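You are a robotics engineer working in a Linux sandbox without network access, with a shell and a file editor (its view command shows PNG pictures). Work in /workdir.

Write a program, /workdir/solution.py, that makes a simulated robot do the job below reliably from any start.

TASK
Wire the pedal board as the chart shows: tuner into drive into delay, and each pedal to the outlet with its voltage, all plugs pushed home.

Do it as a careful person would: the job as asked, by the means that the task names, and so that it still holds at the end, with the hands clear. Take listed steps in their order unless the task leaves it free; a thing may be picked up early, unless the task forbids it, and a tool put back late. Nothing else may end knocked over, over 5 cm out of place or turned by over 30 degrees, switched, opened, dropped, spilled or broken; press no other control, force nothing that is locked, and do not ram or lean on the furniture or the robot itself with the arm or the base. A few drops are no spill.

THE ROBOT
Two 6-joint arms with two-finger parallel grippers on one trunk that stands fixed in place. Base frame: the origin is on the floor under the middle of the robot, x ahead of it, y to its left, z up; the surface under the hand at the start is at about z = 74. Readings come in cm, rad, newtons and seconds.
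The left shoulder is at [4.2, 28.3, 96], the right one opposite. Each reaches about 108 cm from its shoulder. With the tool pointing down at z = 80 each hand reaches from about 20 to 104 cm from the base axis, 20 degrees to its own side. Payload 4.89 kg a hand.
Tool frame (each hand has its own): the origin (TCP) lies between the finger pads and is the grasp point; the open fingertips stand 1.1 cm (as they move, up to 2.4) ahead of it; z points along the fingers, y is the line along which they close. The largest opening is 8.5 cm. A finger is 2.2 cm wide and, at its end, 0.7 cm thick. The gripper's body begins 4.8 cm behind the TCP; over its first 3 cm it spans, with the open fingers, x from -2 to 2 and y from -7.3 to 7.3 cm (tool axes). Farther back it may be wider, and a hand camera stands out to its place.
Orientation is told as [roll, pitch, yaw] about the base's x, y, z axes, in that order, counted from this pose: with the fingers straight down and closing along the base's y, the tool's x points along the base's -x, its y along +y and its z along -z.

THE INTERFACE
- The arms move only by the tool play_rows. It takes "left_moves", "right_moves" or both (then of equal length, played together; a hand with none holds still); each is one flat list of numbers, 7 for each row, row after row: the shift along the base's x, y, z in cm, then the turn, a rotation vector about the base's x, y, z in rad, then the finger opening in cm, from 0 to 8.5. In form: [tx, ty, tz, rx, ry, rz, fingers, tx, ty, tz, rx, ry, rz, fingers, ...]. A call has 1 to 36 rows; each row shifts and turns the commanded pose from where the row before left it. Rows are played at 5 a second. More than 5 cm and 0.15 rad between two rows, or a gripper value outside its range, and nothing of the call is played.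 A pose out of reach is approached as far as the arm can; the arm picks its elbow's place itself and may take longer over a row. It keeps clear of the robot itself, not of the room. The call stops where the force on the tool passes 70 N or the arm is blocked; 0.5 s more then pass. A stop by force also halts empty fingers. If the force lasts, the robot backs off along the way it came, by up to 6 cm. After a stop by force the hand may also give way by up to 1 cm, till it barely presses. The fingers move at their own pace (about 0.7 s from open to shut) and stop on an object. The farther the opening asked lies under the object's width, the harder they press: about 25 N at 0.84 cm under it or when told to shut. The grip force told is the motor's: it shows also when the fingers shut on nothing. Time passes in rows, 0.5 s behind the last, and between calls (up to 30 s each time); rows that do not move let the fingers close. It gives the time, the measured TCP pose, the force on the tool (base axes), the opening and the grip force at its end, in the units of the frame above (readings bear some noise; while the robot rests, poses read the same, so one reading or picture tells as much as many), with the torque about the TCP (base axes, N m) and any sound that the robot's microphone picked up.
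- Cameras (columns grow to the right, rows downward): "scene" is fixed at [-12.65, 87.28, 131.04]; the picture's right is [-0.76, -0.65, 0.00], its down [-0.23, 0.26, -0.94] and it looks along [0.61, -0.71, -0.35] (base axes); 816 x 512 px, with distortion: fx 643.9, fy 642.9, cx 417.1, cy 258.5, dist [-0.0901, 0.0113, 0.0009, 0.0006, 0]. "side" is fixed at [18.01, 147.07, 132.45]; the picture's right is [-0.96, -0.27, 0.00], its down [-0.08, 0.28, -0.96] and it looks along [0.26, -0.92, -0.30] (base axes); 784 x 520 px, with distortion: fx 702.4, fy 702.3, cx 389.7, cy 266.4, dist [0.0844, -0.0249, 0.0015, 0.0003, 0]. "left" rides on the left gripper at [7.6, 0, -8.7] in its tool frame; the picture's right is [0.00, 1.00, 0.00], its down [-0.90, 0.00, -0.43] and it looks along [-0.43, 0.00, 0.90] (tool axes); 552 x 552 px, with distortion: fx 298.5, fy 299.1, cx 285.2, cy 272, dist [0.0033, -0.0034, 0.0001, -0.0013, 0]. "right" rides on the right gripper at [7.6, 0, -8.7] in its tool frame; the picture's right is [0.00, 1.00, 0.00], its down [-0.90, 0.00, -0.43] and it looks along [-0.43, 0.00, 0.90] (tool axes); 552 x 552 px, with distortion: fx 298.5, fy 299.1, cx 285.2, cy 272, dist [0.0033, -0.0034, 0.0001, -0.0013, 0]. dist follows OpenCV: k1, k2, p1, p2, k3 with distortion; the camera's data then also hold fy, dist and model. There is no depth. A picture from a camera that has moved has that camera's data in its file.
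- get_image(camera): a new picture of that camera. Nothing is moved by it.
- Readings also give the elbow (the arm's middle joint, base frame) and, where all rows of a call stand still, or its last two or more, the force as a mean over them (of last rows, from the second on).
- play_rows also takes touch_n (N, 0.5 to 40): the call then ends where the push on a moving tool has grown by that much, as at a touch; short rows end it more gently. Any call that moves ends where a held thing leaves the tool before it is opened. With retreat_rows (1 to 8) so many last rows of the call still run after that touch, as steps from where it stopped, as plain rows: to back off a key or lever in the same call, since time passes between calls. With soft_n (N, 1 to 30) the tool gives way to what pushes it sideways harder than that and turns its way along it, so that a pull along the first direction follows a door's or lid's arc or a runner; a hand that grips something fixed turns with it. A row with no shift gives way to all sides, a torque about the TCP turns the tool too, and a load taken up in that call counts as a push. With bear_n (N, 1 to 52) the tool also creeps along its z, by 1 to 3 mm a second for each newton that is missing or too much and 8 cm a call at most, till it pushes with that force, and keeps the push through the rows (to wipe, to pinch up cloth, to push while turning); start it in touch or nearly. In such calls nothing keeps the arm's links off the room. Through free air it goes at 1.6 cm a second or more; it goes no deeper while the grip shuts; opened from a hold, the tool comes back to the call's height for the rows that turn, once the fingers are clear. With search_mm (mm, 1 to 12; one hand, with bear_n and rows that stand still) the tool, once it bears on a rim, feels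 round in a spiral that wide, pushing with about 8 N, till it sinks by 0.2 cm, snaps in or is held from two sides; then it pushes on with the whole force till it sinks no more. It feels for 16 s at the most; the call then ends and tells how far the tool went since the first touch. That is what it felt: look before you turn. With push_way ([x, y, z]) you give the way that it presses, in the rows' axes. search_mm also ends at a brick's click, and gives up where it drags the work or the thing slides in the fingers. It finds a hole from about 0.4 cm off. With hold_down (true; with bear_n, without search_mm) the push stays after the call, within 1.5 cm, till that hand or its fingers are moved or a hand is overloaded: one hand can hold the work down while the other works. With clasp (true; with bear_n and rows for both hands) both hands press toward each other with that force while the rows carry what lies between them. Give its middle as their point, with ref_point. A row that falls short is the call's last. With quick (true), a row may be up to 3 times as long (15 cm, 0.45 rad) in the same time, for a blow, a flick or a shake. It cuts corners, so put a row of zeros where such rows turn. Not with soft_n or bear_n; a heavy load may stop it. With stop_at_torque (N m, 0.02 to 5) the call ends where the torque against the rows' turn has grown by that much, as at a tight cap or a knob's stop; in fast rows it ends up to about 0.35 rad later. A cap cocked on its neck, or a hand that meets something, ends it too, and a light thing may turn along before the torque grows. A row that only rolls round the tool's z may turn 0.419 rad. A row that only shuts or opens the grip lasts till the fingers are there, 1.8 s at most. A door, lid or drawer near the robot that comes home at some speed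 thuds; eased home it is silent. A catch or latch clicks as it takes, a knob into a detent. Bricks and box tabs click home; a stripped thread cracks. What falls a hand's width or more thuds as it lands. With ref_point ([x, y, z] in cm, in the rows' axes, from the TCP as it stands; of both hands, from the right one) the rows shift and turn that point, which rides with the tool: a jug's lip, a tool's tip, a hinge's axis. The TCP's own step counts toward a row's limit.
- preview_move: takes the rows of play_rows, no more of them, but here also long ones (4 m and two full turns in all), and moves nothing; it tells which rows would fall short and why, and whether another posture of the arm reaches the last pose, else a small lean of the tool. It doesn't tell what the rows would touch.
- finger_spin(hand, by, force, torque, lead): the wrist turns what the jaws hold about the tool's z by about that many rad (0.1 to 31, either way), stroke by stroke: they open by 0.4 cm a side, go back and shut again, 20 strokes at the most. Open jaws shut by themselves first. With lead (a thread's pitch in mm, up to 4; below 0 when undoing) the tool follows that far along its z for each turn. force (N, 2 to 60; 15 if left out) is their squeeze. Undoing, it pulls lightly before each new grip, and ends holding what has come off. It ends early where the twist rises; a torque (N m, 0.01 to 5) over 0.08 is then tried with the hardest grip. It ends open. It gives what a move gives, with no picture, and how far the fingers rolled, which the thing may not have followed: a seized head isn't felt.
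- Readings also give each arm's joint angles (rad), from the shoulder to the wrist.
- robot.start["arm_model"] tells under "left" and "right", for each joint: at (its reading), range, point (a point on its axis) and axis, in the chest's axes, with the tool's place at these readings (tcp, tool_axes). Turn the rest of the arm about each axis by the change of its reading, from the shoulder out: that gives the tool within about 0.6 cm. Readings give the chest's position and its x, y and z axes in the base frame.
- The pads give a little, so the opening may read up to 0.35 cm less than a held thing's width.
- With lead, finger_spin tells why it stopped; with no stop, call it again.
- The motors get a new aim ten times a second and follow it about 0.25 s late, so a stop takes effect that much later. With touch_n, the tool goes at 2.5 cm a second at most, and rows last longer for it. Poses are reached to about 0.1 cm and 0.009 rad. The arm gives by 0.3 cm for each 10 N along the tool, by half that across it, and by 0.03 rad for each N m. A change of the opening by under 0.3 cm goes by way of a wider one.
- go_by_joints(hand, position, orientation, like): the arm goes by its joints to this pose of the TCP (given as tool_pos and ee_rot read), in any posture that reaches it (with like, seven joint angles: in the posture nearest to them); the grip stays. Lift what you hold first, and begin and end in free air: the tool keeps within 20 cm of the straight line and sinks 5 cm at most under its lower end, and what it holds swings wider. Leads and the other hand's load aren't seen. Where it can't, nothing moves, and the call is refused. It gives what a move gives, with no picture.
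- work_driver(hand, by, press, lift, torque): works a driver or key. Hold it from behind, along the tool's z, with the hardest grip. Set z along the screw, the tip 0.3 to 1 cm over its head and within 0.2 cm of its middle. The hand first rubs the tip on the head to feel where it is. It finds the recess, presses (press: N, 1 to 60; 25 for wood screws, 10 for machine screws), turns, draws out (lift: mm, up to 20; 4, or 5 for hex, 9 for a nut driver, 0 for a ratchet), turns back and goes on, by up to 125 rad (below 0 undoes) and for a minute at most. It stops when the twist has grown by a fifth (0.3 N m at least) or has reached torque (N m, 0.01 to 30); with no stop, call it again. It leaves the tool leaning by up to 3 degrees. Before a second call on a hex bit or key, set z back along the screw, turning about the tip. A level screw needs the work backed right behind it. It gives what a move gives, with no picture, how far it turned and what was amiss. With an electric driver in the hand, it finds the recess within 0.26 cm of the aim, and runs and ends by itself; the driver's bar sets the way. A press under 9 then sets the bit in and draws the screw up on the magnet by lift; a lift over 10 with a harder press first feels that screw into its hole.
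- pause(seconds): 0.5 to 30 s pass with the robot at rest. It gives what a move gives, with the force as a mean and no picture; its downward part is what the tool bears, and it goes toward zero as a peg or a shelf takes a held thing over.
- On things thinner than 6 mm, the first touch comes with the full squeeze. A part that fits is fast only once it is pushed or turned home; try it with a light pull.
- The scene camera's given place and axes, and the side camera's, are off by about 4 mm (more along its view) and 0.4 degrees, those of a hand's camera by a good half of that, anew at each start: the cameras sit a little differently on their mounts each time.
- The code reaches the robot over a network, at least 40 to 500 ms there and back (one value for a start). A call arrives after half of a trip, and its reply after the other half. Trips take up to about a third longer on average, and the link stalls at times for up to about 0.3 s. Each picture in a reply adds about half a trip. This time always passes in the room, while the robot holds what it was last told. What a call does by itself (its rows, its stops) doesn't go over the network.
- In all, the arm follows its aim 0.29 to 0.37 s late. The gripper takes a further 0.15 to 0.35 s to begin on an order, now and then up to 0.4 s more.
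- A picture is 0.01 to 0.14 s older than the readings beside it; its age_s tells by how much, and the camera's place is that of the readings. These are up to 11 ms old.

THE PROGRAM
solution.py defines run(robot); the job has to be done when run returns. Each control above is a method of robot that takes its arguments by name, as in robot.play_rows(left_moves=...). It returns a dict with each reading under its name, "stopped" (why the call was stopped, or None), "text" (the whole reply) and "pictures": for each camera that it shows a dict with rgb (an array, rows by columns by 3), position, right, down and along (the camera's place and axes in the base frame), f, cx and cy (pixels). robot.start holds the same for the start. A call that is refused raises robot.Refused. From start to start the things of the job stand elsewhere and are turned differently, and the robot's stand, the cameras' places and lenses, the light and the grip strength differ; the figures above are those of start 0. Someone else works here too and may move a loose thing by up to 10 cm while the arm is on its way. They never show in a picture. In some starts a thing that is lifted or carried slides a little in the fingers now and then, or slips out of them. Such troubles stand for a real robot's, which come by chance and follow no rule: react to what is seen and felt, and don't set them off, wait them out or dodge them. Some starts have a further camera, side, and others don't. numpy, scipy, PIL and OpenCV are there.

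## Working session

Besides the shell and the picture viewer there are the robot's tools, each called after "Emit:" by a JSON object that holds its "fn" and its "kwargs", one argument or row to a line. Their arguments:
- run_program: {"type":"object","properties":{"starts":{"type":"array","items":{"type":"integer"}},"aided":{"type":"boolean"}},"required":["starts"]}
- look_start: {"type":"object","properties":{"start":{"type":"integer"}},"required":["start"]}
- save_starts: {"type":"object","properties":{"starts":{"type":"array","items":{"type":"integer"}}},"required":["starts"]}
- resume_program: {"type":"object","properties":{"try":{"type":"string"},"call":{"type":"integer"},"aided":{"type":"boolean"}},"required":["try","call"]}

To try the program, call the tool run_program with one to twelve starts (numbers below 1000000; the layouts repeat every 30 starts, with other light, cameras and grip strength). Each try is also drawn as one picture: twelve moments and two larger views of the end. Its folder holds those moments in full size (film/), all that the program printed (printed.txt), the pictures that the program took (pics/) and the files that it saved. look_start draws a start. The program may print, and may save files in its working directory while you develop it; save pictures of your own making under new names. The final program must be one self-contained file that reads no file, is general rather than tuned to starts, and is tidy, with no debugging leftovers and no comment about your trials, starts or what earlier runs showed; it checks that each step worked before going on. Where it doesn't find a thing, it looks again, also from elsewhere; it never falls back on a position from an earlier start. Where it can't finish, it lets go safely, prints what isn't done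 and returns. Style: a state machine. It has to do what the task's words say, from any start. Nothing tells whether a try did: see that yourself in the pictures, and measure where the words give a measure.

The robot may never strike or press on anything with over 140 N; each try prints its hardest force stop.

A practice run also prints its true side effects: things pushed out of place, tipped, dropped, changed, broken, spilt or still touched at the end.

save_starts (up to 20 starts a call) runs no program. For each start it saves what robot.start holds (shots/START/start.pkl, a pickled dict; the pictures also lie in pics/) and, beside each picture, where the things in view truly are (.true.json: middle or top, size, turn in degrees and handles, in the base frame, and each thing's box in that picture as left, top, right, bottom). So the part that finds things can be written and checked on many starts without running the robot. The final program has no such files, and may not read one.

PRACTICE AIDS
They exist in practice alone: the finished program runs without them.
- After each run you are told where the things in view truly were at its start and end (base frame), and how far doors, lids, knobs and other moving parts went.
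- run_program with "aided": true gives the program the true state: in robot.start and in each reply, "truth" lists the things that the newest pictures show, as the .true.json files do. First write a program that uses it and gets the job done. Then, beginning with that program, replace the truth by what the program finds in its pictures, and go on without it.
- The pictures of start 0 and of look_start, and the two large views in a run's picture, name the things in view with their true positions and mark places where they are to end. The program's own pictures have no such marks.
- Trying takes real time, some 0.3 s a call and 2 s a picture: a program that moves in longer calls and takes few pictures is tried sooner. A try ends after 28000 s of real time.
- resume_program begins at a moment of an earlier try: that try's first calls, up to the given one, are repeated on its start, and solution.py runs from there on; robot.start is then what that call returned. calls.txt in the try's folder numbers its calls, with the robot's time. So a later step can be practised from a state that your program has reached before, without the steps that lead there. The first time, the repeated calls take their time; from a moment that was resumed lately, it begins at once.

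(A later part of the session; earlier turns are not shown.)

Emit:
{"fn": "run_program", "kwargs": {
  "starts": [70,72,61,62,64,65,66,68,73,77,78,74]
}}

```text
start 70: the program ran to its end; ended at 489 s after 230 calls; force stops 0; side effects: none; picture: runs/011_start70/film.png
truly, at the start (base frame, cm): red patch lead middle [46.9, 12.0, 74.4]; jack plug middle [56.6, 21.0, 74.7], turned -68.0 degrees; jack plug middle [59.5, 11.2, 74.7], turned -69.0 degrees; blue patch lead middle [41.8, -0.7, 74.1]; jack plug middle [54.3, 1.9, 74.7], turned -100.0 degrees; jack plug middle [52.7, -7.4, 74.7], turned -100.0 degrees; power lead middle [56.3, 23.7, 74.2]; power plug middle [67.3, 28.3, 74.6], turned -91.0 degrees; power plug middle [67.1, 18.7, 74.6], turned -91.0 degrees; power lead middle [52.5, 4.4, 74.2]; power plug middle [64.2, 6.1, 74.6], turned -105.0 degrees; power plug middle [61.7, -3.1, 74.6], turned -105.0 degrees; power lead middle [54.1, -13.3, 74.2]; power plug middle [66.5, -13.6, 74.6], turned -121.0 degrees; power plug middle [61.5, -21.8, 74.6], turned -121.0 degrees; wiring chart middle [100.1, 0.2, 87.3], turned -86.0 degrees
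truly, at the end (base frame, cm): red patch lead middle [59.0, 14.7, 75.8]; jack plug middle [70.7, 18.0, 77.4], turned -90.0 degrees; jack plug middle [70.7, 11.8, 77.4], turned -90.0 degrees; blue patch lead middle [59.8, -3.9, 75.9]; jack plug middle [70.7, 5.8, 77.4], turned -90.0 degrees; jack plug middle [70.7, -13.8, 77.4], turned -90.0 degrees; power lead middle [60.4, 10.0, 76.4]; power plug middle [70.1, 21.0, 77.4], turned -90.0 degrees; power plug middle [70.1, -1.0, 77.4], turned -90.0 degrees; power lead middle [59.7, 0.5, 75.5]; power plug middle [70.1, 8.8, 77.4], turned -90.0 degrees; power plug middle [70.1, -7.0, 77.4], turned -90.0 degrees; power lead middle [59.6, -11.3, 75.7]; power plug middle [70.1, -4.0, 77.4], turned -90.0 degrees; power plug middle [70.1, -16.8, 77.4], turned -90.0 degrees
All ten plugs are home.
489.3 {'choose': 15, 'grasp': 10, 'insert': 10, 'uncover': 4, 'tow': 2}

start 72: the program ran to its end; ended at 428 s after 206 calls; force stops 0; side effects: none; picture: runs/011_start72/film.png
truly, at the start (base frame, cm): red patch lead middle [54.3, 18.0, 74.3]; jack plug middle [67.0, 16.9, 74.7], turned -117.0 degrees; jack plug middle [62.7, 8.3, 74.7], turned -117.0 degrees; blue patch lead middle [56.3, -14.0, 74.8]; jack plug middle [68.8, -11.4, 74.7], turned -101.0 degrees; jack plug middle [67.0, -20.8, 74.7], turned -101.0 degrees; power lead middle [61.8, 20.2, 74.7]; power plug middle [67.0, 30.8, 74.6], turned -51.0 degrees; power plug middle [73.0, 23.4, 74.6], turned -51.0 degrees; power lead middle [58.7, -8.4, 74.2]; power plug middle [70.4, -6.6, 74.6], turned -105.0 degrees; power plug middle [67.9, -15.9, 74.6], turned -105.0 degrees; power lead middle [47.1, -20.5, 74.0]; power plug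 middle [59.0, -20.1, 74.6], turned -112.0 degrees; power plug middle [55.4, -29.0, 74.6], turned -112.0 degrees
truly, at the end (base frame, cm): red patch lead middle [64.0, 9.8, 75.7]; jack plug middle [75.7, 13.0, 77.4], turned -90.0 degrees; jack plug middle [75.7, 6.8, 77.4], turned -90.0 degrees; blue patch lead middle [64.9, -8.7, 75.8]; jack plug middle [75.7, 0.8, 77.4], turned -90.0 degrees; jack plug middle [75.7, -18.8, 77.4], turned -90.0 degrees; power lead middle [65.6, 5.5, 76.3]; power plug middle [75.1, -6.0, 77.4], turned -90.0 degrees; power plug middle [75.1, 16.0, 77.4], turned 90.0 degrees; power lead middle [65.5, -6.5, 75.8]; power plug middle [75.1, 3.8, 77.4], turned -90.0 degrees; power plug middle [75.1, -12.0, 77.4], turned -90.0 degrees; power lead middle [64.5, -15.1, 75.7]; power plug middle [75.1, -9.0, 77.4], turned -90.0 degrees; power plug middle [75.1, -21.8, 77.4], turned -90.0 degrees
All ten plugs are home.
427.8 {'choose': 13, 'grasp': 10, 'insert': 10, 'uncover': 2, 'tow': 1}

start 61: the program ran to its end; ended at 380 s after 192 calls; force stops 0; side effects: none; picture: runs/011_start61/film.png
truly, at the start (base frame, cm): red patch lead middle [50.2, 16.0, 74.3]; jack plug middle [62.1, 20.8, 74.7], turned -90.0 degrees; jack plug middle [62.1, 11.1, 74.7], turned -90.0 degrees; blue patch lead middle [53.0, -0.9, 74.4]; jack plug middle [65.1, 3.0, 74.7], turned -94.0 degrees; jack plug middle [64.4, -6.7, 74.7], turned -94.0 degrees; power lead middle [55.4, 31.0, 74.2]; power plug middle [63.2, 40.0, 74.6], turned -65.0 degrees; power plug middle [67.3, 31.3, 74.6], turned -65.0 degrees; power lead middle [49.5, -5.8, 74.2]; power plug middle [60.4, -1.0, 74.6], turned -89.0 degrees; power plug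 middle [60.3, -10.6, 74.6], turned -90.0 degrees; power lead middle [53.8, -32.1, 74.2]; power plug middle [60.2, -22.1, 74.6], turned -56.0 degrees; power plug middle [65.5, -30.1, 74.6], turned -56.0 degrees
truly, at the end (base frame, cm): red patch lead middle [59.0, 14.7, 75.7]; jack plug middle [70.7, 18.0, 77.4], turned -90.0 degrees; jack plug middle [70.7, 11.8, 77.4], turned -90.0 degrees; blue patch lead middle [60.1, -2.5, 75.9]; jack plug middle [70.7, 5.8, 77.4], turned -90.0 degrees; jack plug middle [70.7, -13.8, 77.4], turned -91.0 degrees; power lead middle [60.4, 10.1, 76.3]; power plug middle [70.1, 21.0, 77.4], turned -90.0 degrees; power plug middle [70.1, -1.0, 77.4], turned -90.0 degrees; power lead middle [59.7, -0.1, 75.8]; power plug middle [70.1, 8.8, 77.4], turned -90.0 degrees; power plug middle [70.1, -7.0, 77.4], turned -90.0 degrees; power lead middle [59.5, -10.1, 75.8]; power plug middle [70.1, -4.0, 77.4], turned -90.0 degrees; power plug middle [70.1, -16.8, 77.4], turned -90.0 degrees
All ten plugs are home.
379.6 {'choose': 12, 'grasp': 10, 'insert': 10, 'uncover': 1, 'tow': 1}

start 62: the program ran to its end; ended at 337 s after 182 calls; force stops 0; side effects: none; picture: runs/011_start62/film.png
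truly, at the start (base frame, cm): red patch lead middle [58.0, 17.3, 74.3]; jack plug middle [70.3, 20.9, 74.7], turned -96.0 degrees; jack plug middle [69.3, 11.3, 74.7], turned -96.0 degrees; blue patch lead middle [51.1, -5.8, 74.4]; jack plug middle [61.2, 1.8, 74.7], turned -77.0 degrees; jack plug middle [63.8, -7.4, 74.7], turned -74.0 degrees; power lead middle [65.6, 42.0, 74.2]; power plug middle [77.3, 40.0, 74.6], turned -123.0 degrees; power plug middle [72.1, 32.0, 74.6], turned -123.0 degrees; power lead middle [53.4, 3.2, 74.2]; power plug middle [64.8, 6.4, 74.6], turned -97.0 degrees; power plug middle [63.4, -3.1, 74.6], turned -94.0 degrees; power lead middle [52.7, -21.8, 74.2]; power plug middle [61.7, -14.1, 74.6], turned -73.0 degrees; power plug middle [64.5, -23.3, 74.6], turned -73.0 degrees
truly, at the end (base frame, cm): red patch lead middle [64.0, 14.8, 75.7]; jack plug middle [75.7, 18.0, 77.4], turned -90.0 degrees; jack plug middle [75.7, 11.8, 77.4], turned -90.0 degrees; blue patch lead middle [64.8, -4.1, 75.8]; jack plug middle [75.7, 5.8, 77.4], turned -90.0 degrees; jack plug middle [75.7, -13.8, 77.4], turned -90.0 degrees; power lead middle [65.4, 10.0, 76.3]; power plug middle [75.1, 21.0, 77.4], turned -90.0 degrees; power plug middle [75.1, -1.0, 77.4], turned -90.0 degrees; power lead middle [64.8, 0.3, 75.6]; power plug middle [75.1, 8.8, 77.4], turned -90.0 degrees; power plug middle [75.1, -7.0, 77.4], turned -90.0 degrees; power lead middle [64.5, -10.1, 75.8]; power plug middle [75.1, -4.0, 77.4], turned -90.0 degrees; power plug middle [75.1, -16.8, 77.4], turned -90.0 degrees
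All ten plugs are home.
337.1 {'choose': 11, 'grasp': 10, 'insert': 10}

start 64: the program ran to its end; ended at 517 s after 222 calls; force stops 0; side effects: none; picture: runs/011_start64/film.png
truly, at the start (base frame, cm): red patch lead middle [66.5, 4.6, 74.4]; jack plug middle [76.9, 12.0, 74.7], turned -77.0 degrees; jack plug middle [79.2, 2.6, 74.7], turned -77.0 degrees; blue patch lead middle [66.8, -13.8, 74.3]; jack plug middle [78.5, -8.6, 74.7], turned -88.0 degrees; jack plug middle [78.8, -18.2, 74.7], turned -88.0 degrees; power lead middle [56.3, 16.1, 73.7]; power plug middle [61.7, 26.7, 74.6], turned -52.0 degrees; power plug middle [67.7, 19.2, 74.6], turned -52.0 degrees; power lead middle [66.6, 2.5, 74.2]; power plug middle [77.6, 6.8, 74.6], turned -92.0 degrees; power plug middle [77.2, -2.8, 74.6], turned -92.0 degrees; power lead middle [62.7, -32.4, 74.2]; power plug middle [70.6, -23.5, 74.6], turned -66.0 degrees; power plug middle [74.6, -32.2, 74.6], turned -66.0 degrees
truly, at the end (base frame, cm): red patch lead middle [75.2, 11.9, 75.8]; jack plug middle [85.7, 18.0, 77.4], turned -90.0 degrees; jack plug middle [85.7, 11.8, 77.4], turned -90.0 degrees; blue patch lead middle [74.8, -3.9, 75.8]; jack plug middle [85.7, 5.8, 77.4], turned -90.0 degrees; jack plug middle [85.7, -13.8, 77.4], turned -90.0 degrees; power lead middle [75.5, 9.9, 76.0]; power plug middle [85.1, 21.0, 77.4], turned -90.0 degrees; power plug middle [85.1, -1.0, 77.4], turned -90.0 degrees; power lead middle [74.7, 0.4, 75.6]; power plug middle [85.1, 8.8, 77.4], turned -90.0 degrees; power plug middle [85.1, -7.0, 77.4], turned -90.0 degrees; power lead middle [74.5, -10.1, 75.7]; power plug middle [85.1, -4.0, 77.4], turned -90.0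 degrees; power plug middle [85.1, -16.8, 77.4], turned -90.0 degrees
All ten plugs are home.
516.9 {'choose': 14, 'grasp': 10, 'insert': 10, 'uncover': 3, 'tow': 3}

start 65: the program ran to its end; ended at 390 s after 192 calls; force stops 0; side effects: none; picture: runs/011_start65/film.png
truly, at the start (base frame, cm): red patch lead middle [49.2, 10.4, 74.3]; jack plug middle [61.8, 12.2, 74.7], turned -103.0 degrees; jack plug middle [59.6, 2.9, 74.7], turned -103.0 degrees; blue patch lead middle [55.1, -8.1, 74.4]; jack plug middle [67.9, -7.9, 74.7], turned -110.0 degrees; jack plug middle [64.5, -16.9, 74.7], turned -111.0 degrees; power lead middle [60.0, 36.0, 74.2]; power plug middle [71.9, 35.8, 74.6], turned -115.0 degrees; power plug middle [67.8, 27.1, 74.6], turned -115.0 degrees; power lead middle [58.2, -7.7, 74.2]; power plug middle [69.0, -2.6, 74.6], turned -89.0 degrees; power plug middle [69.2, -12.2, 74.6], turned -89.0 degrees; power lead middle [50.1, -27.0, 74.2]; power plug middle [61.6, -24.2, 74.6], turned -100.0 degrees; power plug middle [59.9, -33.6, 74.6], turned -100.0 degrees
truly, at the end (base frame, cm): red patch lead middle [64.0, 14.9, 75.7]; jack plug middle [75.7, 18.0, 77.4], turned -90.0 degrees; jack plug middle [75.7, 11.8, 77.4], turned -90.0 degrees; blue patch lead middle [64.9, -3.8, 75.8]; jack plug middle [75.7, 5.8, 77.4], turned -90.0 degrees; jack plug middle [75.7, -13.8, 77.4], turned -90.0 degrees; power lead middle [65.4, 10.1, 76.2]; power plug middle [75.1, 21.0, 77.4], turned -90.0 degrees; power plug middle [75.1, -1.0, 77.4], turned -90.0 degrees; power lead middle [65.1, -0.4, 75.6]; power plug middle [75.1, 8.8, 77.4], turned -90.0 degrees; power plug middle [75.1, -7.0, 77.4],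 turned -90.0 degrees; power lead middle [64.5, -10.1, 75.7]; power plug middle [75.1, -4.0, 77.4], turned -90.0 degrees; power plug middle [75.1, -16.8, 77.4], turned -90.0 degrees
All ten plugs are home.
389.7 {'choose': 12, 'grasp': 10, 'insert': 10, 'uncover': 1, 'tow': 1}

start 66: the program ran to its end; ended at 389 s after 206 calls; force stops 0; side effects: none; picture: runs/011_start66/film.png
truly, at the start (base frame, cm): red patch lead middle [47.0, -1.0, 74.4]; jack plug middle [59.0, 3.4, 74.7], turned -92.0 degrees; jack plug middle [58.6, -6.2, 74.7], turned -91.0 degrees; blue patch lead middle [46.9, -18.1, 74.5]; jack plug middle [59.7, -17.9, 74.7], turned -111.0 degrees; jack plug middle [56.3, -26.8, 74.7], turned -111.0 degrees; power lead middle [48.1, 22.6, 74.2]; power plug middle [58.5, 28.2, 74.6], turned -85.0 degrees; power plug middle [59.3, 18.7, 74.6], turned -85.0 degrees; power lead middle [48.2, -10.1, 74.2]; power plug middle [57.0, -2.1, 74.6], turned -74.0 degrees; power plug middle [59.9, -11.3, 74.6], turned -72.0 degrees; power lead middle [54.1, -23.2, 74.2]; power plug middle [65.9, -23.0, 74.6], turned -113.0 degrees; power plug middle [62.3, -31.8, 74.6], turned -113.0 degrees
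truly, at the end (base frame, cm): red patch lead middle [59.0, 4.8, 75.7]; jack plug middle [70.7, 8.0, 77.4], turned -90.0 degrees; jack plug middle [70.7, 1.8, 77.4], turned -90.0 degrees; blue patch lead middle [59.8, -14.1, 75.9]; jack plug middle [70.7, -4.2, 77.4], turned -90.0 degrees; jack plug middle [70.7, -23.8, 77.4], turned -90.0 degrees; power lead middle [60.4, 0.0, 76.2]; power plug middle [70.1, 11.0, 77.4], turned -90.0 degrees; power plug middle [70.1, -11.0, 77.4], turned -90.0 degrees; power lead middle [59.8, -9.4, 75.5]; power plug middle [70.1, -1.2, 77.4], turned -90.0 degrees; power plug middle [70.1, -17.0, 77.4], turned -90.0 degrees; power lead middle [59.5, -20.9, 75.6]; power plug middle [70.1, -14.0, 77.4], turned -90.0 degrees; power plug middle [70.1, -26.8, 77.4], turned -90.0 degrees
All ten plugs are home.
388.9 {'choose': 13, 'grasp': 10, 'insert': 10, 'uncover': 2, 'tow': 2}

start 68: the program ran to its end; ended at 547 s after 289 calls; force stops 0; side effects: none; picture: runs/011_start68/film.png
truly, at the start (base frame, cm): red patch lead middle [48.0, 16.8, 74.3]; jack plug middle [59.5, 21.4, 74.7], turned -85.0 degrees; jack plug middle [60.3, 11.9, 74.7], turned -85.0 degrees; blue patch lead middle [45.5, -6.0, 74.3]; jack plug middle [58.0, -8.1, 74.7], turned -122.0 degrees; jack plug middle [53.0, -16.3, 74.7], turned -122.0 degrees; power lead middle [34.8, 23.2, 73.5]; power plug middle [44.9, 29.2, 74.6], turned -83.0 degrees; power plug middle [46.1, 19.9, 74.6], turned -82.0 degrees; power lead middle [49.1, 5.9, 74.2]; power plug middle [60.8, 8.2, 74.6], turned -103.0 degrees; power plug middle [58.6, -1.2, 74.6], turned -103.0 degrees; power lead middle [47.6, -31.8, 74.2]; power plug middle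 [57.4, -25.2, 74.6], turned -80.0 degrees; power plug middle [59.2, -34.6, 74.6], turned -80.0 degrees; wiring chart middle [95.0, 6.8, 87.3], turned -88.0 degrees
truly, at the end (base frame, cm): red patch lead middle [53.9, 16.0, 75.8]; jack plug middle [65.7, 18.0, 77.4], turned -90.0 degrees; jack plug middle [65.7, 11.8, 77.4], turned -90.0 degrees; blue patch lead middle [54.8, -3.8, 75.8]; jack plug middle [65.7, 5.8, 77.4], turned -90.0 degrees; jack plug middle [65.7, -13.8, 77.4], turned -90.0 degrees; power lead middle [55.5, 10.2, 76.4]; power plug middle [65.1, 21.0, 77.4], turned -90.0 degrees; power plug middle [65.1, -1.0, 77.4], turned -90.0 degrees; power lead middle [54.7, 0.7, 75.5]; power plug middle [65.1, 8.8, 77.4], turned -91.0 degrees; power plug middle [65.1, -7.0, 77.4], turned -90.0 degrees; power lead middle [54.5, -10.2, 75.7]; power plug middle [65.1, -4.0, 77.4], turned -90.0 degrees; power plug middle [65.1, -16.8, 77.4], turned -90.0 degrees
All ten plugs are home.
546.5 {'choose': 17, 'grasp': 10, 'insert': 10, 'uncover': 3, 'tow': 3, 'verify': 6, 'press': 3}

start 73: the program ran to its end; ended at 379 s after 206 calls; force stops 0; side effects: none; picture: runs/011_start73/film.png
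truly, at the start (base frame, cm): red patch lead middle [66.0, 17.1, 74.4]; jack plug middle [78.2, 20.8, 74.7], turned -95.0 degrees; jack plug middle [77.4, 11.2, 74.7], turned -95.0 degrees; blue patch lead middle [62.9, -16.2, 74.4]; jack plug middle [73.9, -9.7, 74.7], turned -81.0 degrees; jack plug middle [75.3, -19.1, 74.7], turned -82.0 degrees; power lead middle [66.6, 33.4, 74.2]; power plug middle [77.4, 38.1, 74.6], turned -90.0 degrees; power plug middle [77.4, 28.5, 74.6], turned -90.0 degrees; power lead middle [65.6, 9.6, 74.2]; power plug middle [76.4, 14.5, 74.6], turned -89.0 degrees; power plug middle [76.5, 4.9, 74.6], turned -89.0 degrees; power lead middle [68.2, -25.2, 74.2]; power plug middle [80.1, -25.5, 74.6], turned -115.0 degrees; power plug middle [75.9, -34.2, 74.6], turned -115.0 degrees
truly, at the end (base frame, cm): red patch lead middle [74.1, 13.9, 75.7]; jack plug middle [85.7, 18.0, 77.4], turned -90.0 degrees; jack plug middle [85.7, 11.8, 77.4], turned -90.0 degrees; blue patch lead middle [74.9, -3.9, 75.7]; jack plug middle [85.7, 5.8, 77.4], turned -90.0 degrees; jack plug middle [85.7, -13.8, 77.4], turned -90.0 degrees; power lead middle [75.4, 10.0, 76.3]; power plug middle [85.1, 21.0, 77.4], turned -90.0 degrees; power plug middle [85.1, -1.0, 77.4], turned -90.0 degrees; power lead middle [75.0, 2.5, 75.8]; power plug middle [85.1, 8.8, 77.4], turned -90.0 degrees; power plug middle [85.1, -7.0, 77.4], turned -90.0 degrees; power lead middle [74.5, -10.2, 75.7]; power plug middle [85.1, -4.0, 77.4], turned -90.0 degrees; power plug middle [85.1, -16.8, 77.4], turned -90.0 degrees
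All ten plugs are home.
379.4 {'choose': 13, 'grasp': 10, 'insert': 10, 'uncover': 2, 'tow': 2}

start 77: the program ran to its end; ended at 339 s after 180 calls; force stops 0; side effects: none; picture: runs/011_start77/film.png
truly, at the start (base frame, cm): red patch lead middle [57.5, 6.3, 74.2]; jack plug middle [68.9, 12.0, 74.7], turned -85.0 degrees; jack plug middle [69.7, 2.5, 74.7], turned -85.0 degrees; blue patch lead middle [64.5, -16.5, 74.3]; jack plug middle [74.3, -8.3, 74.7], turned -72.0 degrees; jack plug middle [77.3, -17.5, 74.7], turned -72.0 degrees; power lead middle [58.1, 27.5, 74.1]; power plug middle [68.2, 33.7, 74.6], turned -82.0 degrees; power plug middle [69.6, 24.4, 74.6], turned -82.0 degrees; power lead middle [68.7, 0.8, 74.2]; power plug middle [76.8, 9.5, 74.6], turned -67.0 degrees; power plug middle [80.6, 0.7, 74.6], turned -67.0 degrees; power lead middle [70.8, -28.9, 74.2]; power plug middle [81.7, -24.1, 74.6], turned -90.0 degrees; power plug middle [81.7, -33.7, 74.6], turned -90.0 degrees
truly, at the end (base frame, cm): red patch lead middle [74.0, 15.0, 75.7]; jack plug middle [85.7, 18.0, 77.4], turned -90.0 degrees; jack plug middle [85.7, 11.8, 77.4], turned -90.0 degrees; blue patch lead middle [74.8, -3.9, 75.8]; jack plug middle [85.7, 5.8, 77.4], turned -90.0 degrees; jack plug middle [85.7, -13.8, 77.4], turned -90.0 degrees; power lead middle [75.4, 9.9, 76.2]; power plug middle [85.1, 21.0, 77.4], turned -90.0 degrees; power plug middle [85.1, -1.0, 77.3], turned -91.0 degrees; power lead middle [74.8, 0.3, 75.4]; power plug middle [85.1, 8.8, 77.4], turned -90.0 degrees; power plug middle [85.1, -7.0, 77.4], turned -90.0 degrees; power lead middle [74.5, -10.3, 75.7]; power plug middle [85.1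, -4.0, 77.4], turned -90.0 degrees; power plug middle [85.1, -16.8, 77.4], turned -90.0 degrees
All ten plugs are home.
338.7 {'choose': 11, 'grasp': 10, 'insert': 10}

start 78: the program ran to its end; ended at 345 s after 180 calls; force stops 0; side effects: none; picture: runs/011_start78/film.png
truly, at the start (base frame, cm): red patch lead middle [60.3, 7.8, 74.3]; jack plug middle [69.7, 16.5, 74.7], turned -69.0 degrees; jack plug middle [73.2, 7.6, 74.7], turned -69.0 degrees; blue patch lead middle [61.0, -17.4, 74.3]; jack plug middle [72.3, -11.5, 74.7], turned -84.0 degrees; jack plug middle [73.3, -21.0, 74.7], turned -84.0 degrees; power lead middle [67.8, 33.2, 74.2]; power plug middle [79.1, 37.1, 74.6], turned -95.0 degrees; power plug middle [78.3, 27.6, 74.6], turned -95.0 degrees; power lead middle [64.1, -2.3, 74.2]; power plug middle [74.7, 3.1, 74.6], turned -87.0 degrees; power plug middle [75.3, -6.5, 74.6], turned -87.0 degrees; power lead middle [59.2, -35.2, 74.2]; power plug middle [70.5, -31.8, 74.6], turned -97.0 degrees; power plug middle [69.3, -41.4, 74.6], turned -97.0 degrees
truly, at the end (base frame, cm): red patch lead middle [69.0, 9.7, 75.7]; jack plug middle [80.7, 13.0, 77.4], turned -90.0 degrees; jack plug middle [80.7, 6.8, 77.4], turned -90.0 degrees; blue patch lead middle [69.8, -8.9, 75.8]; jack plug middle [80.7, 0.8, 77.4], turned -90.0 degrees; jack plug middle [80.7, -18.8, 77.4], turned -90.0 degrees; power lead middle [70.4, 5.0, 76.3]; power plug middle [80.1, 16.0, 77.4], turned -90.0 degrees; power plug middle [80.1, -6.0, 77.4], turned -90.0 degrees; power lead middle [69.8, -4.6, 75.5]; power plug middle [80.1, 3.8, 77.4], turned -90.0 degrees; power plug middle [80.1, -12.0, 77.4], turned -90.0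 degrees; power lead middle [69.5, -15.2, 75.7]; power plug middle [80.1, -9.0, 77.4], turned -90.0 degrees; power plug middle [80.1, -21.8, 77.4], turned -90.0 degrees
All ten plugs are home.
345.3 {'choose': 11, 'grasp': 10, 'insert': 10}

start 74: the program ran to its end; ended at 371 s after 192 calls; force stops 0; side effects: none; picture: runs/011_start74/film.png
truly, at the start (base frame, cm): red patch lead middle [53.5, 6.8, 74.4]; jack plug middle [65.7, 10.6, 74.7], turned -95.0 degrees; jack plug middle [64.9, 1.1, 74.7], turned -95.0 degrees; blue patch lead middle [62.2, -17.2, 74.3]; jack plug middle [71.7, -8.6, 74.7], turned -70.0 degrees; jack plug middle [75.0, -17.7, 74.7], turned -70.0 degrees; power lead middle [65.0, 35.2, 74.2]; power plug middle [76.9, 35.4, 74.6], turned -113.0 degrees; power plug middle [73.2, 26.5, 74.6], turned -113.0 degrees; power lead middle [58.1, 2.5, 74.2]; power plug middle [69.2, 6.6, 74.6], turned -93.0 degrees; power plug middle [68.7, -3.0, 74.6], turned -93.0 degrees; power lead middle [59.6, -31.7, 74.2]; power plug middle [70.3, -26.6, 74.6], turned -89.0 degrees; power plug middle [70.5, -36.2, 74.6], turned -89.0 degrees
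truly, at the end (base frame, cm): red patch lead middle [69.0, 14.9, 75.7]; jack plug middle [80.7, 18.0, 77.4], turned -90.0 degrees; jack plug middle [80.7, 11.8, 77.4], turned -90.0 degrees; blue patch lead middle [69.8, -3.9, 75.9]; jack plug middle [80.7, 5.8, 77.4], turned -90.0 degrees; jack plug middle [80.7, -13.8, 77.4], turned -90.0 degrees; power lead middle [70.4, 10.1, 76.3]; power plug middle [80.1, 21.0, 77.4], turned -90.0 degrees; power plug middle [80.1, -1.0, 77.4], turned -90.0 degrees; power lead middle [69.8, 0.3, 75.6]; power plug middle [80.1, 8.8, 77.4], turned -90.0 degrees; power plug middle [80.1, -7.0, 77.4], turned -90.0 degrees; power lead middle [69.5, -10.2, 75.7]; power plug middle [80.1, -4.0, 77.4], turned -90.0 degrees; power plug middle [80.1, -16.8, 77.4], turned -90.0 degrees
All ten plugs are home.
371.4 {'choose': 12, 'grasp': 10, 'insert': 10, 'uncover': 1, 'tow': 1}
```

```bash
cd /workdir && cat dev/build.sh && dev/build.sh final; python3 -c "import solution; print('ok')"; wc -l solution.py; tail -30 solution.py
```

```text
#!/bin/bash
cd /workdir; cat dev/parts/[a-w]_*.py > solution.py; [ "$1" = final ] || cat dev/x_dev.py >> solution.py; [ "$1" = sab ] && cat dev/x_sab.py >> solution.py; python3 -c "import ast;ast.parse(open('solution.py').read())"; wc -l solution.py
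1455 solution.py
ok
1455 solution.py
            if arms.snapped or self.push() > 25:
                break
            arms.move({hand: [arms.aims[hand].shifted(0.3 * heading(self.board.yaw))]}, rest=2)

    def withdraw(self):
        """Draw the held plug straight back until its tip is clear of the socket."""
        aim = self.arms.aims[self.hand]
        self.arms.move({self.hand: [aim.shifted((-1.5 - max(self.depth(), 0) - self.push() / STIFFNESS)
                                                * heading(self.board.yaw))]}, step=0.6)

    def gaps(self, sockets, limit):
        """How far the plug in each of these sockets stands out, or None; over `limit`, it is looked at twice."""
        colours = {name: lead[0] for lead in CHART for name in lead[1:]}
        gaps = dict.fromkeys(sockets)
        for ahead, aside in ((-1.0, 4.0), (-4.0, -1.0)):
            waiting = sorted((name for name in gaps if gaps[name] is None or gaps[name] > limit), key=SOCKETS.get)
            while waiting:
                across = SOCKETS[waiting[0]] + aside
                pose = Pose(self.board.place(ahead, across, INSPECT_HEIGHT - 1), self.board.yaw)
                self.bring(self.handier(pose), pose)
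                view = self.arms.look(self.hand)
                while waiting and SOCKETS[waiting[0]] < across + 7:
                    name = waiting.pop(0)
                    both = gaps[name], find_gap(view, self.board, name, colours[name])
                    gaps[name] = min((gap for gap in both if gap is not None), default=None)
        return gaps


def run(robot):
    Wiring(robot).run()
```

```bash
cd /workdir && sed -n 1,480p solution.py
```

```text
"""Wire the pedal board: tuner -> drive -> delay, and each pedal to the outlet with its voltage.

The hand cameras find the board and the leads, and follow each cable from plug to plug. A plug is
gripped from above, carried to its socket and pushed until it snaps home; one that lies hemmed in is
first towed free by its cable. Lengths are in cm, angles in rad, forces in N.
"""
from collections import Counter
from dataclasses import dataclass

import cv2
import numpy as np
from scipy import ndimage, optimize, spatial
from scipy.spatial.transform import Rotation

HANDS = ("left", "right")
SIDE = {"left": 1.0, "right": -1.0}
UP = np.array([0.0, 0.0, 1.0])

# The board: where each socket lies along the row, to the left of the row's middle.
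SOCKETS = {
    "tuner in": 21.9, "tuner 9V": 18.9, "tuner out": 15.9,
    "drive in": 9.7, "drive 18V": 6.7, "drive out": 3.7,
    "supply 9V": -3.1, "supply 12V": -6.1, "supply 18V": -9.1,
    "delay in": -15.9, "delay 12V": -18.9, "delay out": -21.9,
}
SOCKET_HEIGHT = 3.4
PEDAL_HEIGHT = 5.4
PLATE_HALF_WIDTH, PLATE_DEPTH = 26.3, 13.5
TABLE_FRONT = 30.0        # from the sockets to the table's near edge
TABLE_GUESS = 74.0        # the height of the table, until it is measured

# The chart: the colour of each lead and the sockets it joins, left one first.
CHART = (
    ("red", "tuner out", "drive in"),
    ("blue", "drive out", "delay in"),
    ("black", "drive 18V", "supply 18V"),
    ("black", "supply 12V", "delay 12V"),
    ("black", "tuner 9V", "supply 9V"),
)

# The hand.
OPEN, CABLE_OPENING = 8.5, 1.2
FINGER_LENGTH = 2.36      # nearly shut fingertips, ahead of the TCP
FINGER_HALF_WIDTH = 1.1
FINGER_THICKNESS = 0.7
STIFFNESS = 28.0          # N for each cm that the arm is held back
WRIST_TURN = 2.4          # the largest yaw at which a hand is used
WRIST_HEIGHT = 24.2       # first wrist joint over the TCP, fingers down
ARM_LENGTH, WRIST_REACH, WRIST_OFFSET = 81.0, 10.0, 13.4      # the arm's links, for judging its reach


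@dataclass(frozen=True)
class Shape:
    """A kind of plug. Places along it count from the front of its body towards its tip."""
    pin: float
    pin_radius: float
    body: float
    radius: float
    boot: float
    boot_radius: float
    cable: float            # the length of its lead's cable
    cable_radius: float
    grip: float             # where the fingers take it
    mark: float             # the middle of its thickest coloured part
    mark_radius: float

    @property
    def tail(self):
        return -self.body - self.boot

    @property
    def opening(self):
        return 2 * self.radius + 0.75


JACK = Shape(pin=3.0, pin_radius=0.32, body=3.6, radius=0.69, boot=1.0, boot_radius=0.48,
             cable=34.5, cable_radius=0.21, grip=-1.9, mark=-3.95, mark_radius=0.4)
BARREL = Shape(pin=0.95, pin_radius=0.275, body=2.8, radius=0.55, boot=1.05, boot_radius=0.37,
               cable=36.0, cable_radius=0.15, grip=-1.6, mark=-1.4, mark_radius=0.55)
SHAPES = {"red": JACK, "blue": JACK, "black": BARREL}
TRACE_STEP = 0.5          # between the points of a traced cable


# ---------------------------------------------------------------------------------------------
# Geometry
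# ---------------------------------------------------------------------------------------------

def heading(yaw):
    return np.array([np.cos(yaw), np.sin(yaw), 0.0])


def leftward(yaw):
    return np.array([-np.sin(yaw), np.cos(yaw), 0.0])


def wrap(angle):
    return (angle + np.pi) % (2 * np.pi) - np.pi


def turn(yaw, pitch=0.0):
    return Rotation.from_euler("xyz", [0.0, pitch, yaw])


def other_hand(hand):
    return HANDS[1 - HANDS.index(hand)]


def lattice(*spans):
    """All combinations of the values in `spans`, one in each row."""
    return np.stack(np.meshgrid(*spans, indexing="ij"), axis=-1).reshape(-1, len(spans))


def ramp(values, low, high):
    return np.clip((values - low) / (high - low), 0, 1).astype(np.float32)


def patch(along, across, step=0.2):
    """Points (along, across) that fill two ranges; `across` is mirrored to both sides."""
    alongs, acrosses = (np.linspace(*span, int(np.ptp(span) / step + 1.5)) for span in (along, across))
    return np.array([(a, b) for a in alongs for b in np.unique([acrosses, -acrosses])])


def laid_out(points, poses):
    """The places (x, y) of `points` (along, across) for each of `poses` (x, y, yaw)."""
    cos, sin = np.cos(poses[:, 2:]), np.sin(poses[:, 2:])
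    return np.stack([poses[:, :1] + cos * points[:, 0] - sin * points[:, 1],
                     poses[:, 1:2] + sin * points[:, 0] + cos * points[:, 1]], axis=-1)


def backwards(cable):
    return cable[::-1] + [0.0, 0.0, np.pi]


def nearest(line, pose):
    """The index of the point of a line that is nearest to a pose."""
    return np.argmin(np.linalg.norm(line[:, :2] - pose[:2], axis=1))


def peak_offset(three):
    """Where the parabola through three values peaks, counted from the middle one."""
    return 0.5 * (three[0] - three[2]) / min(three[0] - 2 * three[1] + three[2], -1e-9)


# ---------------------------------------------------------------------------------------------
# Cameras
# ---------------------------------------------------------------------------------------------

class View:
    """A hand camera's picture and pose. Its `mount` is the camera's offset from the TCP and a
    small turn of its axes, both in the camera's own frame."""

    OPEN_GRIPPER = np.array([[0, 402], [78, 380], [142, 306], [202, 306], [204, 368], [165, 445],
                             [195, 458], [375, 458], [405, 445], [366, 368], [368, 306],
                             [428, 306], [492, 380], [552, 402], [552, 552], [0, 552]]) / 552.0

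    def __init__(self, picture, tool, mount):
        self.picture, self.tool = picture, tool
        self.rgb = np.ascontiguousarray(picture["rgb"])
        u, _, vt = np.linalg.svd([picture["right"], picture["down"], picture["along"]])
        self.position = tool + mount[:3] @ (u @ vt)
        self.axes = Rotation.from_rotvec(np.array(mount[3:])).as_matrix() @ u @ vt

    @staticmethod
    def given_mount(picture, tool):
        axes = np.array([picture["right"], picture["down"], picture["along"]])
        return np.concatenate([axes @ (picture["position"] - tool), np.zeros(3)])

    def remounted(self, mount):
        return View(self.picture, self.tool, mount)

    def project(self, points):
        local = (np.asarray(points, float) - self.position) @ self.axes.T
        depth = np.maximum(local[..., 2], 1e-3)
        x, y = np.clip(local[..., 0] / depth, -2, 2), np.clip(local[..., 1] / depth, -2, 2)
        k1, k2, p1, p2, k3 = self.picture.get("dist", (0.0,) * 5)
        r2 = x * x + y * y
        radial = 1 + r2 * (k1 + r2 * (k2 + r2 * k3))
        xd = x * radial + 2 * p1 * x * y + p2 * (r2 + 2 * x * x)
        yd = y * radial + p1 * (r2 + 2 * y * y) + 2 * p2 * x * y
        f = self.picture["f"]
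        return np.stack([f * xd + self.picture["cx"],
                         self.picture.get("fy", f) * yd + self.picture["cy"]], axis=-1)

    def sample(self, points, image=None, order=cv2.INTER_CUBIC):
        """The picture's values at a 2-D array of points in the room."""
        pixels = self.project(points).astype(np.float32)
        image = self.rgb if image is None else image
        return cv2.remap(image, pixels[..., 0], pixels[..., 1], order).astype(np.float32)

    def sees(self, points):
        """Which of a 2-D array of points are in the picture and clear of the open gripper."""
        rows, columns = self.rgb.shape[:2]
        mask = np.zeros((rows, columns), np.uint8)
        mask[3:-3, 3:-3] = 1
        cv2.fillPoly(mask, [np.int32(self.OPEN_GRIPPER * [columns, rows])], 0)
        return self.sample(points, mask, cv2.INTER_NEAREST) > 0


class Grid:
    """A level grid of points: rows run along `yaw`, columns to the left of it."""

    def __init__(self, origin, yaw, ahead, across, step):
        self.origin, self.yaw, self.step = np.asarray(origin, float), yaw, step
        self.ahead = np.arange(ahead[0], ahead[1] + step / 2, step)
        self.across = np.arange(across[0], across[1] + step / 2, step)
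        self.points = (self.origin + self.ahead[:, None, None] * heading(yaw)
                       + self.across[None, :, None] * leftward(yaw))

    def cells(self, points):
        """The column and row on this grid of any points of the room."""
        offset = np.asarray(points)[..., :2] - self.origin[:2]
        return np.stack([offset @ leftward(self.yaw)[:2] - self.across[0],
                         offset @ heading(self.yaw)[:2] - self.ahead[0]], axis=-1) / self.step

    def read(self, image, points, outside=0.0):
        """The values of an image on this grid at any points of the room."""
        cells = self.cells(points)
        values = ndimage.map_coordinates(image, cells.reshape(-1, 2).T[::-1], order=1, cval=outside,
                                         output=np.float32)
        return values.reshape(cells.shape[:-1])

    def drawn(self, line, radius):
        """An image on this grid that is 1 within `radius` of a line of points, else 0."""
        image = np.zeros(self.points.shape[:2], np.uint8)
        cv2.polylines(image, [np.int32(np.round(self.cells(line)))], False, 1, max(1, round(2 * radius / self.step)))
        return np.float32(image)


# ---------------------------------------------------------------------------------------------
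# The board
# ---------------------------------------------------------------------------------------------

@dataclass
class Board:
    """The middle of the row of sockets, and the way in which plugs go in."""
    middle: np.ndarray
    yaw: float

    @property
    def table(self):
        return self.middle[2] - SOCKET_HEIGHT

    def socket(self, name):
        return self.middle + SOCKETS[name] * leftward(self.yaw)

    def place(self, ahead, across, height):
        return (self.middle + ahead * heading(self.yaw) + across * leftward(self.yaw)
                + (height - SOCKET_HEIGHT) * UP)

    def local(self, points):
        """How far points lie ahead of the sockets' face and to the left of its middle."""
        offset = np.asarray(points)[..., :2] - self.middle[:2]
        return offset @ heading(self.yaw)[:2], offset @ leftward(self.yaw)[:2]

    def distance(self, points):
        """How far points lie from the board, seen from above."""
        ahead, across = self.local(points)
        return np.hypot(np.maximum(np.maximum(-0.6 - ahead, ahead - PLATE_DEPTH), 0),
                        np.maximum(np.abs(across) - PLATE_HALF_WIDTH, 0))


def spot_board(views):
    """A rough board from the tops of the purple drive and the green delay, or None."""
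    grid = Grid([0, 0, TABLE_GUESS + PEDAL_HEIGHT], 0.0, (35, 115), (-60, 60), 0.25)
    found = {}
    for name in ("drive 18V", "delay 12V"):
        mask = np.zeros(grid.points.shape[:2], bool)
        for view in views:
            red, green, blue = np.moveaxis(view.sample(grid.points), -1, 0) + 10
            if name == "delay 12V":
                coloured = (green > 1.2 * red) & (green > 1.2 * blue)
            else:
                coloured = (red > 1.2 * green) & (blue > 1.1 * green)
            mask |= coloured & view.sees(grid.points)
        cover = cv2.blur(mask.astype(np.float32), (int(9 / grid.step), int(13 / grid.step)))
        found[name] = np.roll(cover, -int(round(SOCKETS[name] / grid.step)), axis=1)
    both = np.sqrt(np.maximum(found["drive 18V"] * found["delay 12V"], 0))
    row, column = np.unravel_index(np.argmax(both), both.shape)
    if both[row, column] < 0.25:
        return None
    return Board(grid.points[row, column] - [4.5, 0, PEDAL_HEIGHT - SOCKET_HEIGHT], 0.0)


def hole_pattern(radius):
    """How bright an empty socket is at a distance from its middle: a dark hole in a bright ring."""
    return np.clip((radius - 0.33) / 0.1, -1, 1).astype(np.float32)


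def match_sockets(view, board):
    """The board, moved to where its row of sockets fits the picture at about its scale, or None."""
    grid = Grid(board.middle, board.yaw, (-9, 9), (-28, 28), 0.06)
    grey = cv2.cvtColor(view.rgb, cv2.COLOR_RGB2GRAY)
    probes = lattice([0.1, 0.22, 0.41, 0.46], np.arange(10) * np.pi / 5)
    greys = np.array([view.sample(grid.points + r * (np.cos(a) * leftward(board.yaw) + np.sin(a) * UP), grey)
                      for r, a in probes])
    pattern = hole_pattern(probes[:, 0]) - hole_pattern(probes[:, 0]).mean()
    likeness = np.tensordot(pattern / pattern.std(), greys, 1) / len(probes) / (greys.std(axis=0) + 1)
    holes = ramp(likeness, 0.55, 0.85) * view.sees(grid.points)
    holes = cv2.GaussianBlur(cv2.dilate(holes, np.ones((7, 7))), (0, 0), 1.5)
    shifts = Grid(board.middle, board.yaw, (-5, 5), (-4.5, 4.5), 0.1).points
    best = (0.0, None)
    for yaw, scale in lattice(board.yaw + np.linspace(-0.16, 0.16, 17), np.linspace(0.92, 1.08, 9)):
        score = sum(grid.read(holes, view.position + scale * (shifts + across * leftward(yaw) - view.position))
                    for across in SOCKETS.values())
        index = np.unravel_index(np.argmax(score), score.shape)
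        if score[index] > best[0]:
            best = (score[index], Board(shifts[index], yaw))
    return best[1] if best[0] > 5.5 else None


def find_hole(view, board, name, reach):
    """The pixel of an empty socket's middle, looked for within `reach` of its place, or None."""
    step, half = 0.025, 21
    span = np.arange(-reach - half * step, reach + (half + 0.5) * step, step)
    middle, side = board.socket(name), leftward(board.yaw)
    points = middle + span[:, None, None] * UP + span[None, :, None] * side
    ray = middle - view.position
    if ray @ heading(board.yaw) < 0.42 * np.linalg.norm(ray):
        return None
    radius = np.hypot(*np.mgrid[-half:half + 1, -half:half + 1]) * step
    score = cv2.matchTemplate(view.sample(points).mean(axis=2), hole_pattern(radius), cv2.TM_CCOEFF_NORMED,
                              mask=(radius < 0.5).astype(np.float32))
    score = np.nan_to_num(score, nan=0.0, posinf=0.0, neginf=0.0)
    row, column = np.unravel_index(np.argmax(score), score.shape)
    if (score[row, column] < 0.9 or not 0 < min(row, column) <= max(row, column) < len(score) - 1
            or not view.sees(points[row:row + 2 * half, column:column + 2 * half]).all()):
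        return None
    height = span[row + half] + step * peak_offset(score[row - 1:row + 2, column])
    across = span[column + half] + step * peak_offset(score[row, column - 1:column + 2])
    return view.project(middle + height * UP + across * side)


def calibrate(shots, board, mounts):
    """Fit the board and both cameras' mounts to the holes in `shots`, pairs of hand and view.

    Returns the board, the mounts and, for each hand, in how many of its views the fit holds.
    """
    def unpack(values):
        return Board(values[:3], values[3]), {"left": values[4:10], "right": values[10:16]}

    def misses(values):
        trial, trial_mounts = unpack(values)
        return [view.remounted(trial_mounts[hand]).project([trial.socket(name) for name in holes])
                - np.array(list(holes.values())) for hand, view, holes in sightings]

    def residuals(values):
        return np.concatenate([miss.ravel() / 0.3 for miss in misses(values)] + [(values - guess) / spread])

    guess = np.concatenate([board.middle[:2], [TABLE_GUESS + SOCKET_HEIGHT, board.yaw],
                            mounts["left"], mounts["right"]])
    spread = np.concatenate([[2.0, 2.0, 0.5, 0.1], np.tile([0.3] * 3 + [0.004] * 3, 2)])
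    values = guess
    for reach in (1.3, 0.9, 0.6, 0.35):
        board, mounts = unpack(values)
        sightings = []
        for hand, view in shots:
            holes = {name: find_hole(view.remounted(mounts[hand]), board, name, reach) for name in SOCKETS}
            holes = {name: pixel for name, pixel in holes.items() if pixel is not None}
            if holes:
                sightings.append((hand, view, holes))
        values = optimize.least_squares(residuals, values, loss="soft_l1", x_scale=spread).x
    good = dict.fromkeys(HANDS, 0)
    for (hand, _, _), miss in zip(sightings, misses(values)):
        good[hand] += int(np.sum(np.linalg.norm(miss, axis=1) < 0.8) >= 2)
    return *unpack(values), good


# ---------------------------------------------------------------------------------------------
# The leads
# ---------------------------------------------------------------------------------------------

@dataclass
class Plug:
    """A loose plug: the front of its body, and the way its tip points."""
    colour: str
    front: np.ndarray
    yaw: float
    score: float = 0.0

    @property
    def shape(self):
        return SHAPES[self.colour]

    def at(self, along):
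        return self.front + along * heading(self.yaw)

    def grip(self):
        """Where the fingers take it: x, y and yaw."""
        return np.array([*self.at(self.shape.grip)[:2], self.yaw])

    def distance(self, points):
        """How far points lie from the plug's axis, between its tip and the start of its cable."""
        offset = np.asarray(points)[..., :2] - self.front[:2]
        along = offset @ heading(self.yaw)[:2]
        return np.hypot(along - np.clip(along, self.shape.tail - 1.0, self.shape.pin), offset @ leftward(self.yaw)[:2])

    def towed(self, hold, moves):
        """Its grip after `moves` of a hold on its cable: if the cable is stiff, and if it trails."""
        lever = self.grip()[:2] - hold[:2]
        ends = hold[:2] + moves[:, :2]
        stiff = np.column_stack([laid_out(lever[None], moves + [*hold[:2], 0])[:, 0], moves[:, 2]])
        back = self.grip()[:2] - ends
        shortened = np.minimum(np.linalg.norm(lever) / np.maximum(np.linalg.norm(back, axis=1), 0.1), 1)
        trailing = np.column_stack([ends + shortened[:, None] * back,
                                    wrap(np.arctan2(back[:, 1], back[:, 0]) - np.arctan2(lever[1], lever[0]))])
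        limp = np.clip((np.linalg.norm(lever) - self.shape.grip + self.shape.tail - 2) / 5, 0, 1)
        return [np.column_stack([grips[:, :2], wrap(self.yaw + grips[:, 2])])
                for grips in (stiff + share * limp * (trailing - stiff) for share in (0.4, 1.0))]


# How plugs look from above: the shade, its weight, and where along and across the plug it shows.
LOOKS = {
    BARREL: (("own", 0.6, patch((-2.65, -0.15), (0.0, 0.4))),
             ("coloured", 0.35, patch((-2.65, -0.15), (0.0, 0.4))),
             ("own", 0.25, patch((-0.35, -0.15), (0.0, 0.4))),
             ("own", 0.2, patch((-4.8, -2.9), (0.0, 0.0))),
             ("own", -0.3, patch((-2.65, -0.15), (0.72, 0.92))),
             ("own", -0.35, patch((0.15, 1.35), (0.0, 0.4), 0.3)),
             ("own", -0.2, patch((-4.2, -3.0), (0.55, 0.55))),
             ("out of view", -0.8, patch((-3.5, 1.0), (0.0, 2.0), 0.7))),
    JACK: (("own", 0.45, patch((-4.1, -3.72), (0.0, 0.33), 0.12)),
           ("own", 0.3, patch((-6.4, -4.2), (0.0, 0.1))),
           ("own", -0.6, patch((-3.48, -2.9), (0.0, 0.33), 0.12)),
           ("own", -0.25, patch((-6.0, -4.7), (0.42, 0.62))),
           ("own", -0.2, patch((-4.3, -3.7), (0.65, 0.65))),
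           ("black", -0.3, patch((-3.4, -0.4), (0.0, 0.2))),
           ("steel", 0.3, patch((0.3, 2.7), (0.0, 0.2))),
           ("steel", -0.3, patch((0.3, 2.7), (0.5, 0.7))),
           ("out of view", -0.6, patch((-3.6, -1.0), (0.0, 0.4), 0.4))),
}


def shades_of(rgb, ground):
    """How black, red, blue or steel grey pixels are, against the colour of the table around them."""
    red, _, blue = np.moveaxis((rgb + 4) / (ground + 4.0), -1, 0)
    cool = (blue - red) / (blue + red)
    shades = {"red": ramp(-cool, 0.1, 0.3) * ramp(red, 0.4, 0.6),
              "blue": ramp(cool, 0.17, 0.33) * ramp(blue, 0.3, 0.5)}
    shades["coloured"] = cv2.dilate(np.maximum(shades["red"], shades["blue"]), np.ones((3, 3)))
    shades["black"] = ramp(1 - red + 1.5 * np.clip(cool, 0, 0.13), 0.33, 0.65) * (1 - shades["coloured"])
    shades["steel"] = ramp(cool, 0.01, 0.08) * (1 - np.maximum(shades["coloured"], shades["black"]))
    return shades


class Table:
    """A view laid flat on the table. `filled` gives the colour of the plug in each socket."""

    def __init__(self, view, board, filled, mistakes=()):
        self.view, self.board, self.filled = view, board, filled
        height = view.position[2] - board.table
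        ahead, across = board.local(view.position)
        self.grid = Grid(board.place(0, across, 0.6), board.yaw,
                         (ahead - 0.8 * height, min(ahead + 1.2 * height, PLATE_DEPTH)), (-height, height),
                         height / 360)
        points = self.grid.points
        in_view = view.sees(points)
        self.seen = in_view.copy()
        for level in (0.0, 0.5 * PEDAL_HEIGHT, PEDAL_HEIGHT):
            self.seen &= board.distance(points + (view.position - points) * level / height) > 0
        for name, colour in filled.items():
            shape = SHAPES[colour]
            ends = [self.apparent(board.socket(name) + along * heading(board.yaw)) for along in (0, shape.tail)]
            self.seen &= self.grid.drawn(ends, 1.3 * shape.radius + 0.15) == 0
        rgb = np.clip(view.sample(points), 0, 255)
        usual = np.percentile(rgb[self.seen], 70, axis=0)
        ground = cv2.medianBlur(np.uint8(np.where(self.seen[..., None], rgb, usual)),
                                int(2.5 / self.grid.step) * 2 + 1)
        self.shades = {name: shade * self.seen for name, shade in shades_of(rgb, ground).items()}
        self.shades["out of view"] = np.float32(~in_view)
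        red = cv2.GaussianBlur(np.where(self.seen, rgb[..., 0], ground[..., 0]), (0, 0), 0.05 / self.grid.step) + 4
        disc = cv2.getStructuringElement(cv2.MORPH_ELLIPSE, (int(0.5 / self.grid.step) * 2 + 1,) * 2)
        self.shades["thin"] = ramp(1 - red / cv2.morphologyEx(red, cv2.MORPH_CLOSE, disc), 0.2, 0.45)
        self.loose = {colour: [plug for plug in self.plugs(colour)
                               if all(np.linalg.norm(plug.at(plug.shape.mark) - place) > 1.5 for place in mistakes)]
                      for colour in SHAPES}

    def apparent(self, point):
        """Where on the grid a point above the table shows."""
        ray = point - self.view.position
        return self.view.position + ray * (self.grid.origin[2] - self.view.position[2]) / ray[2]
```

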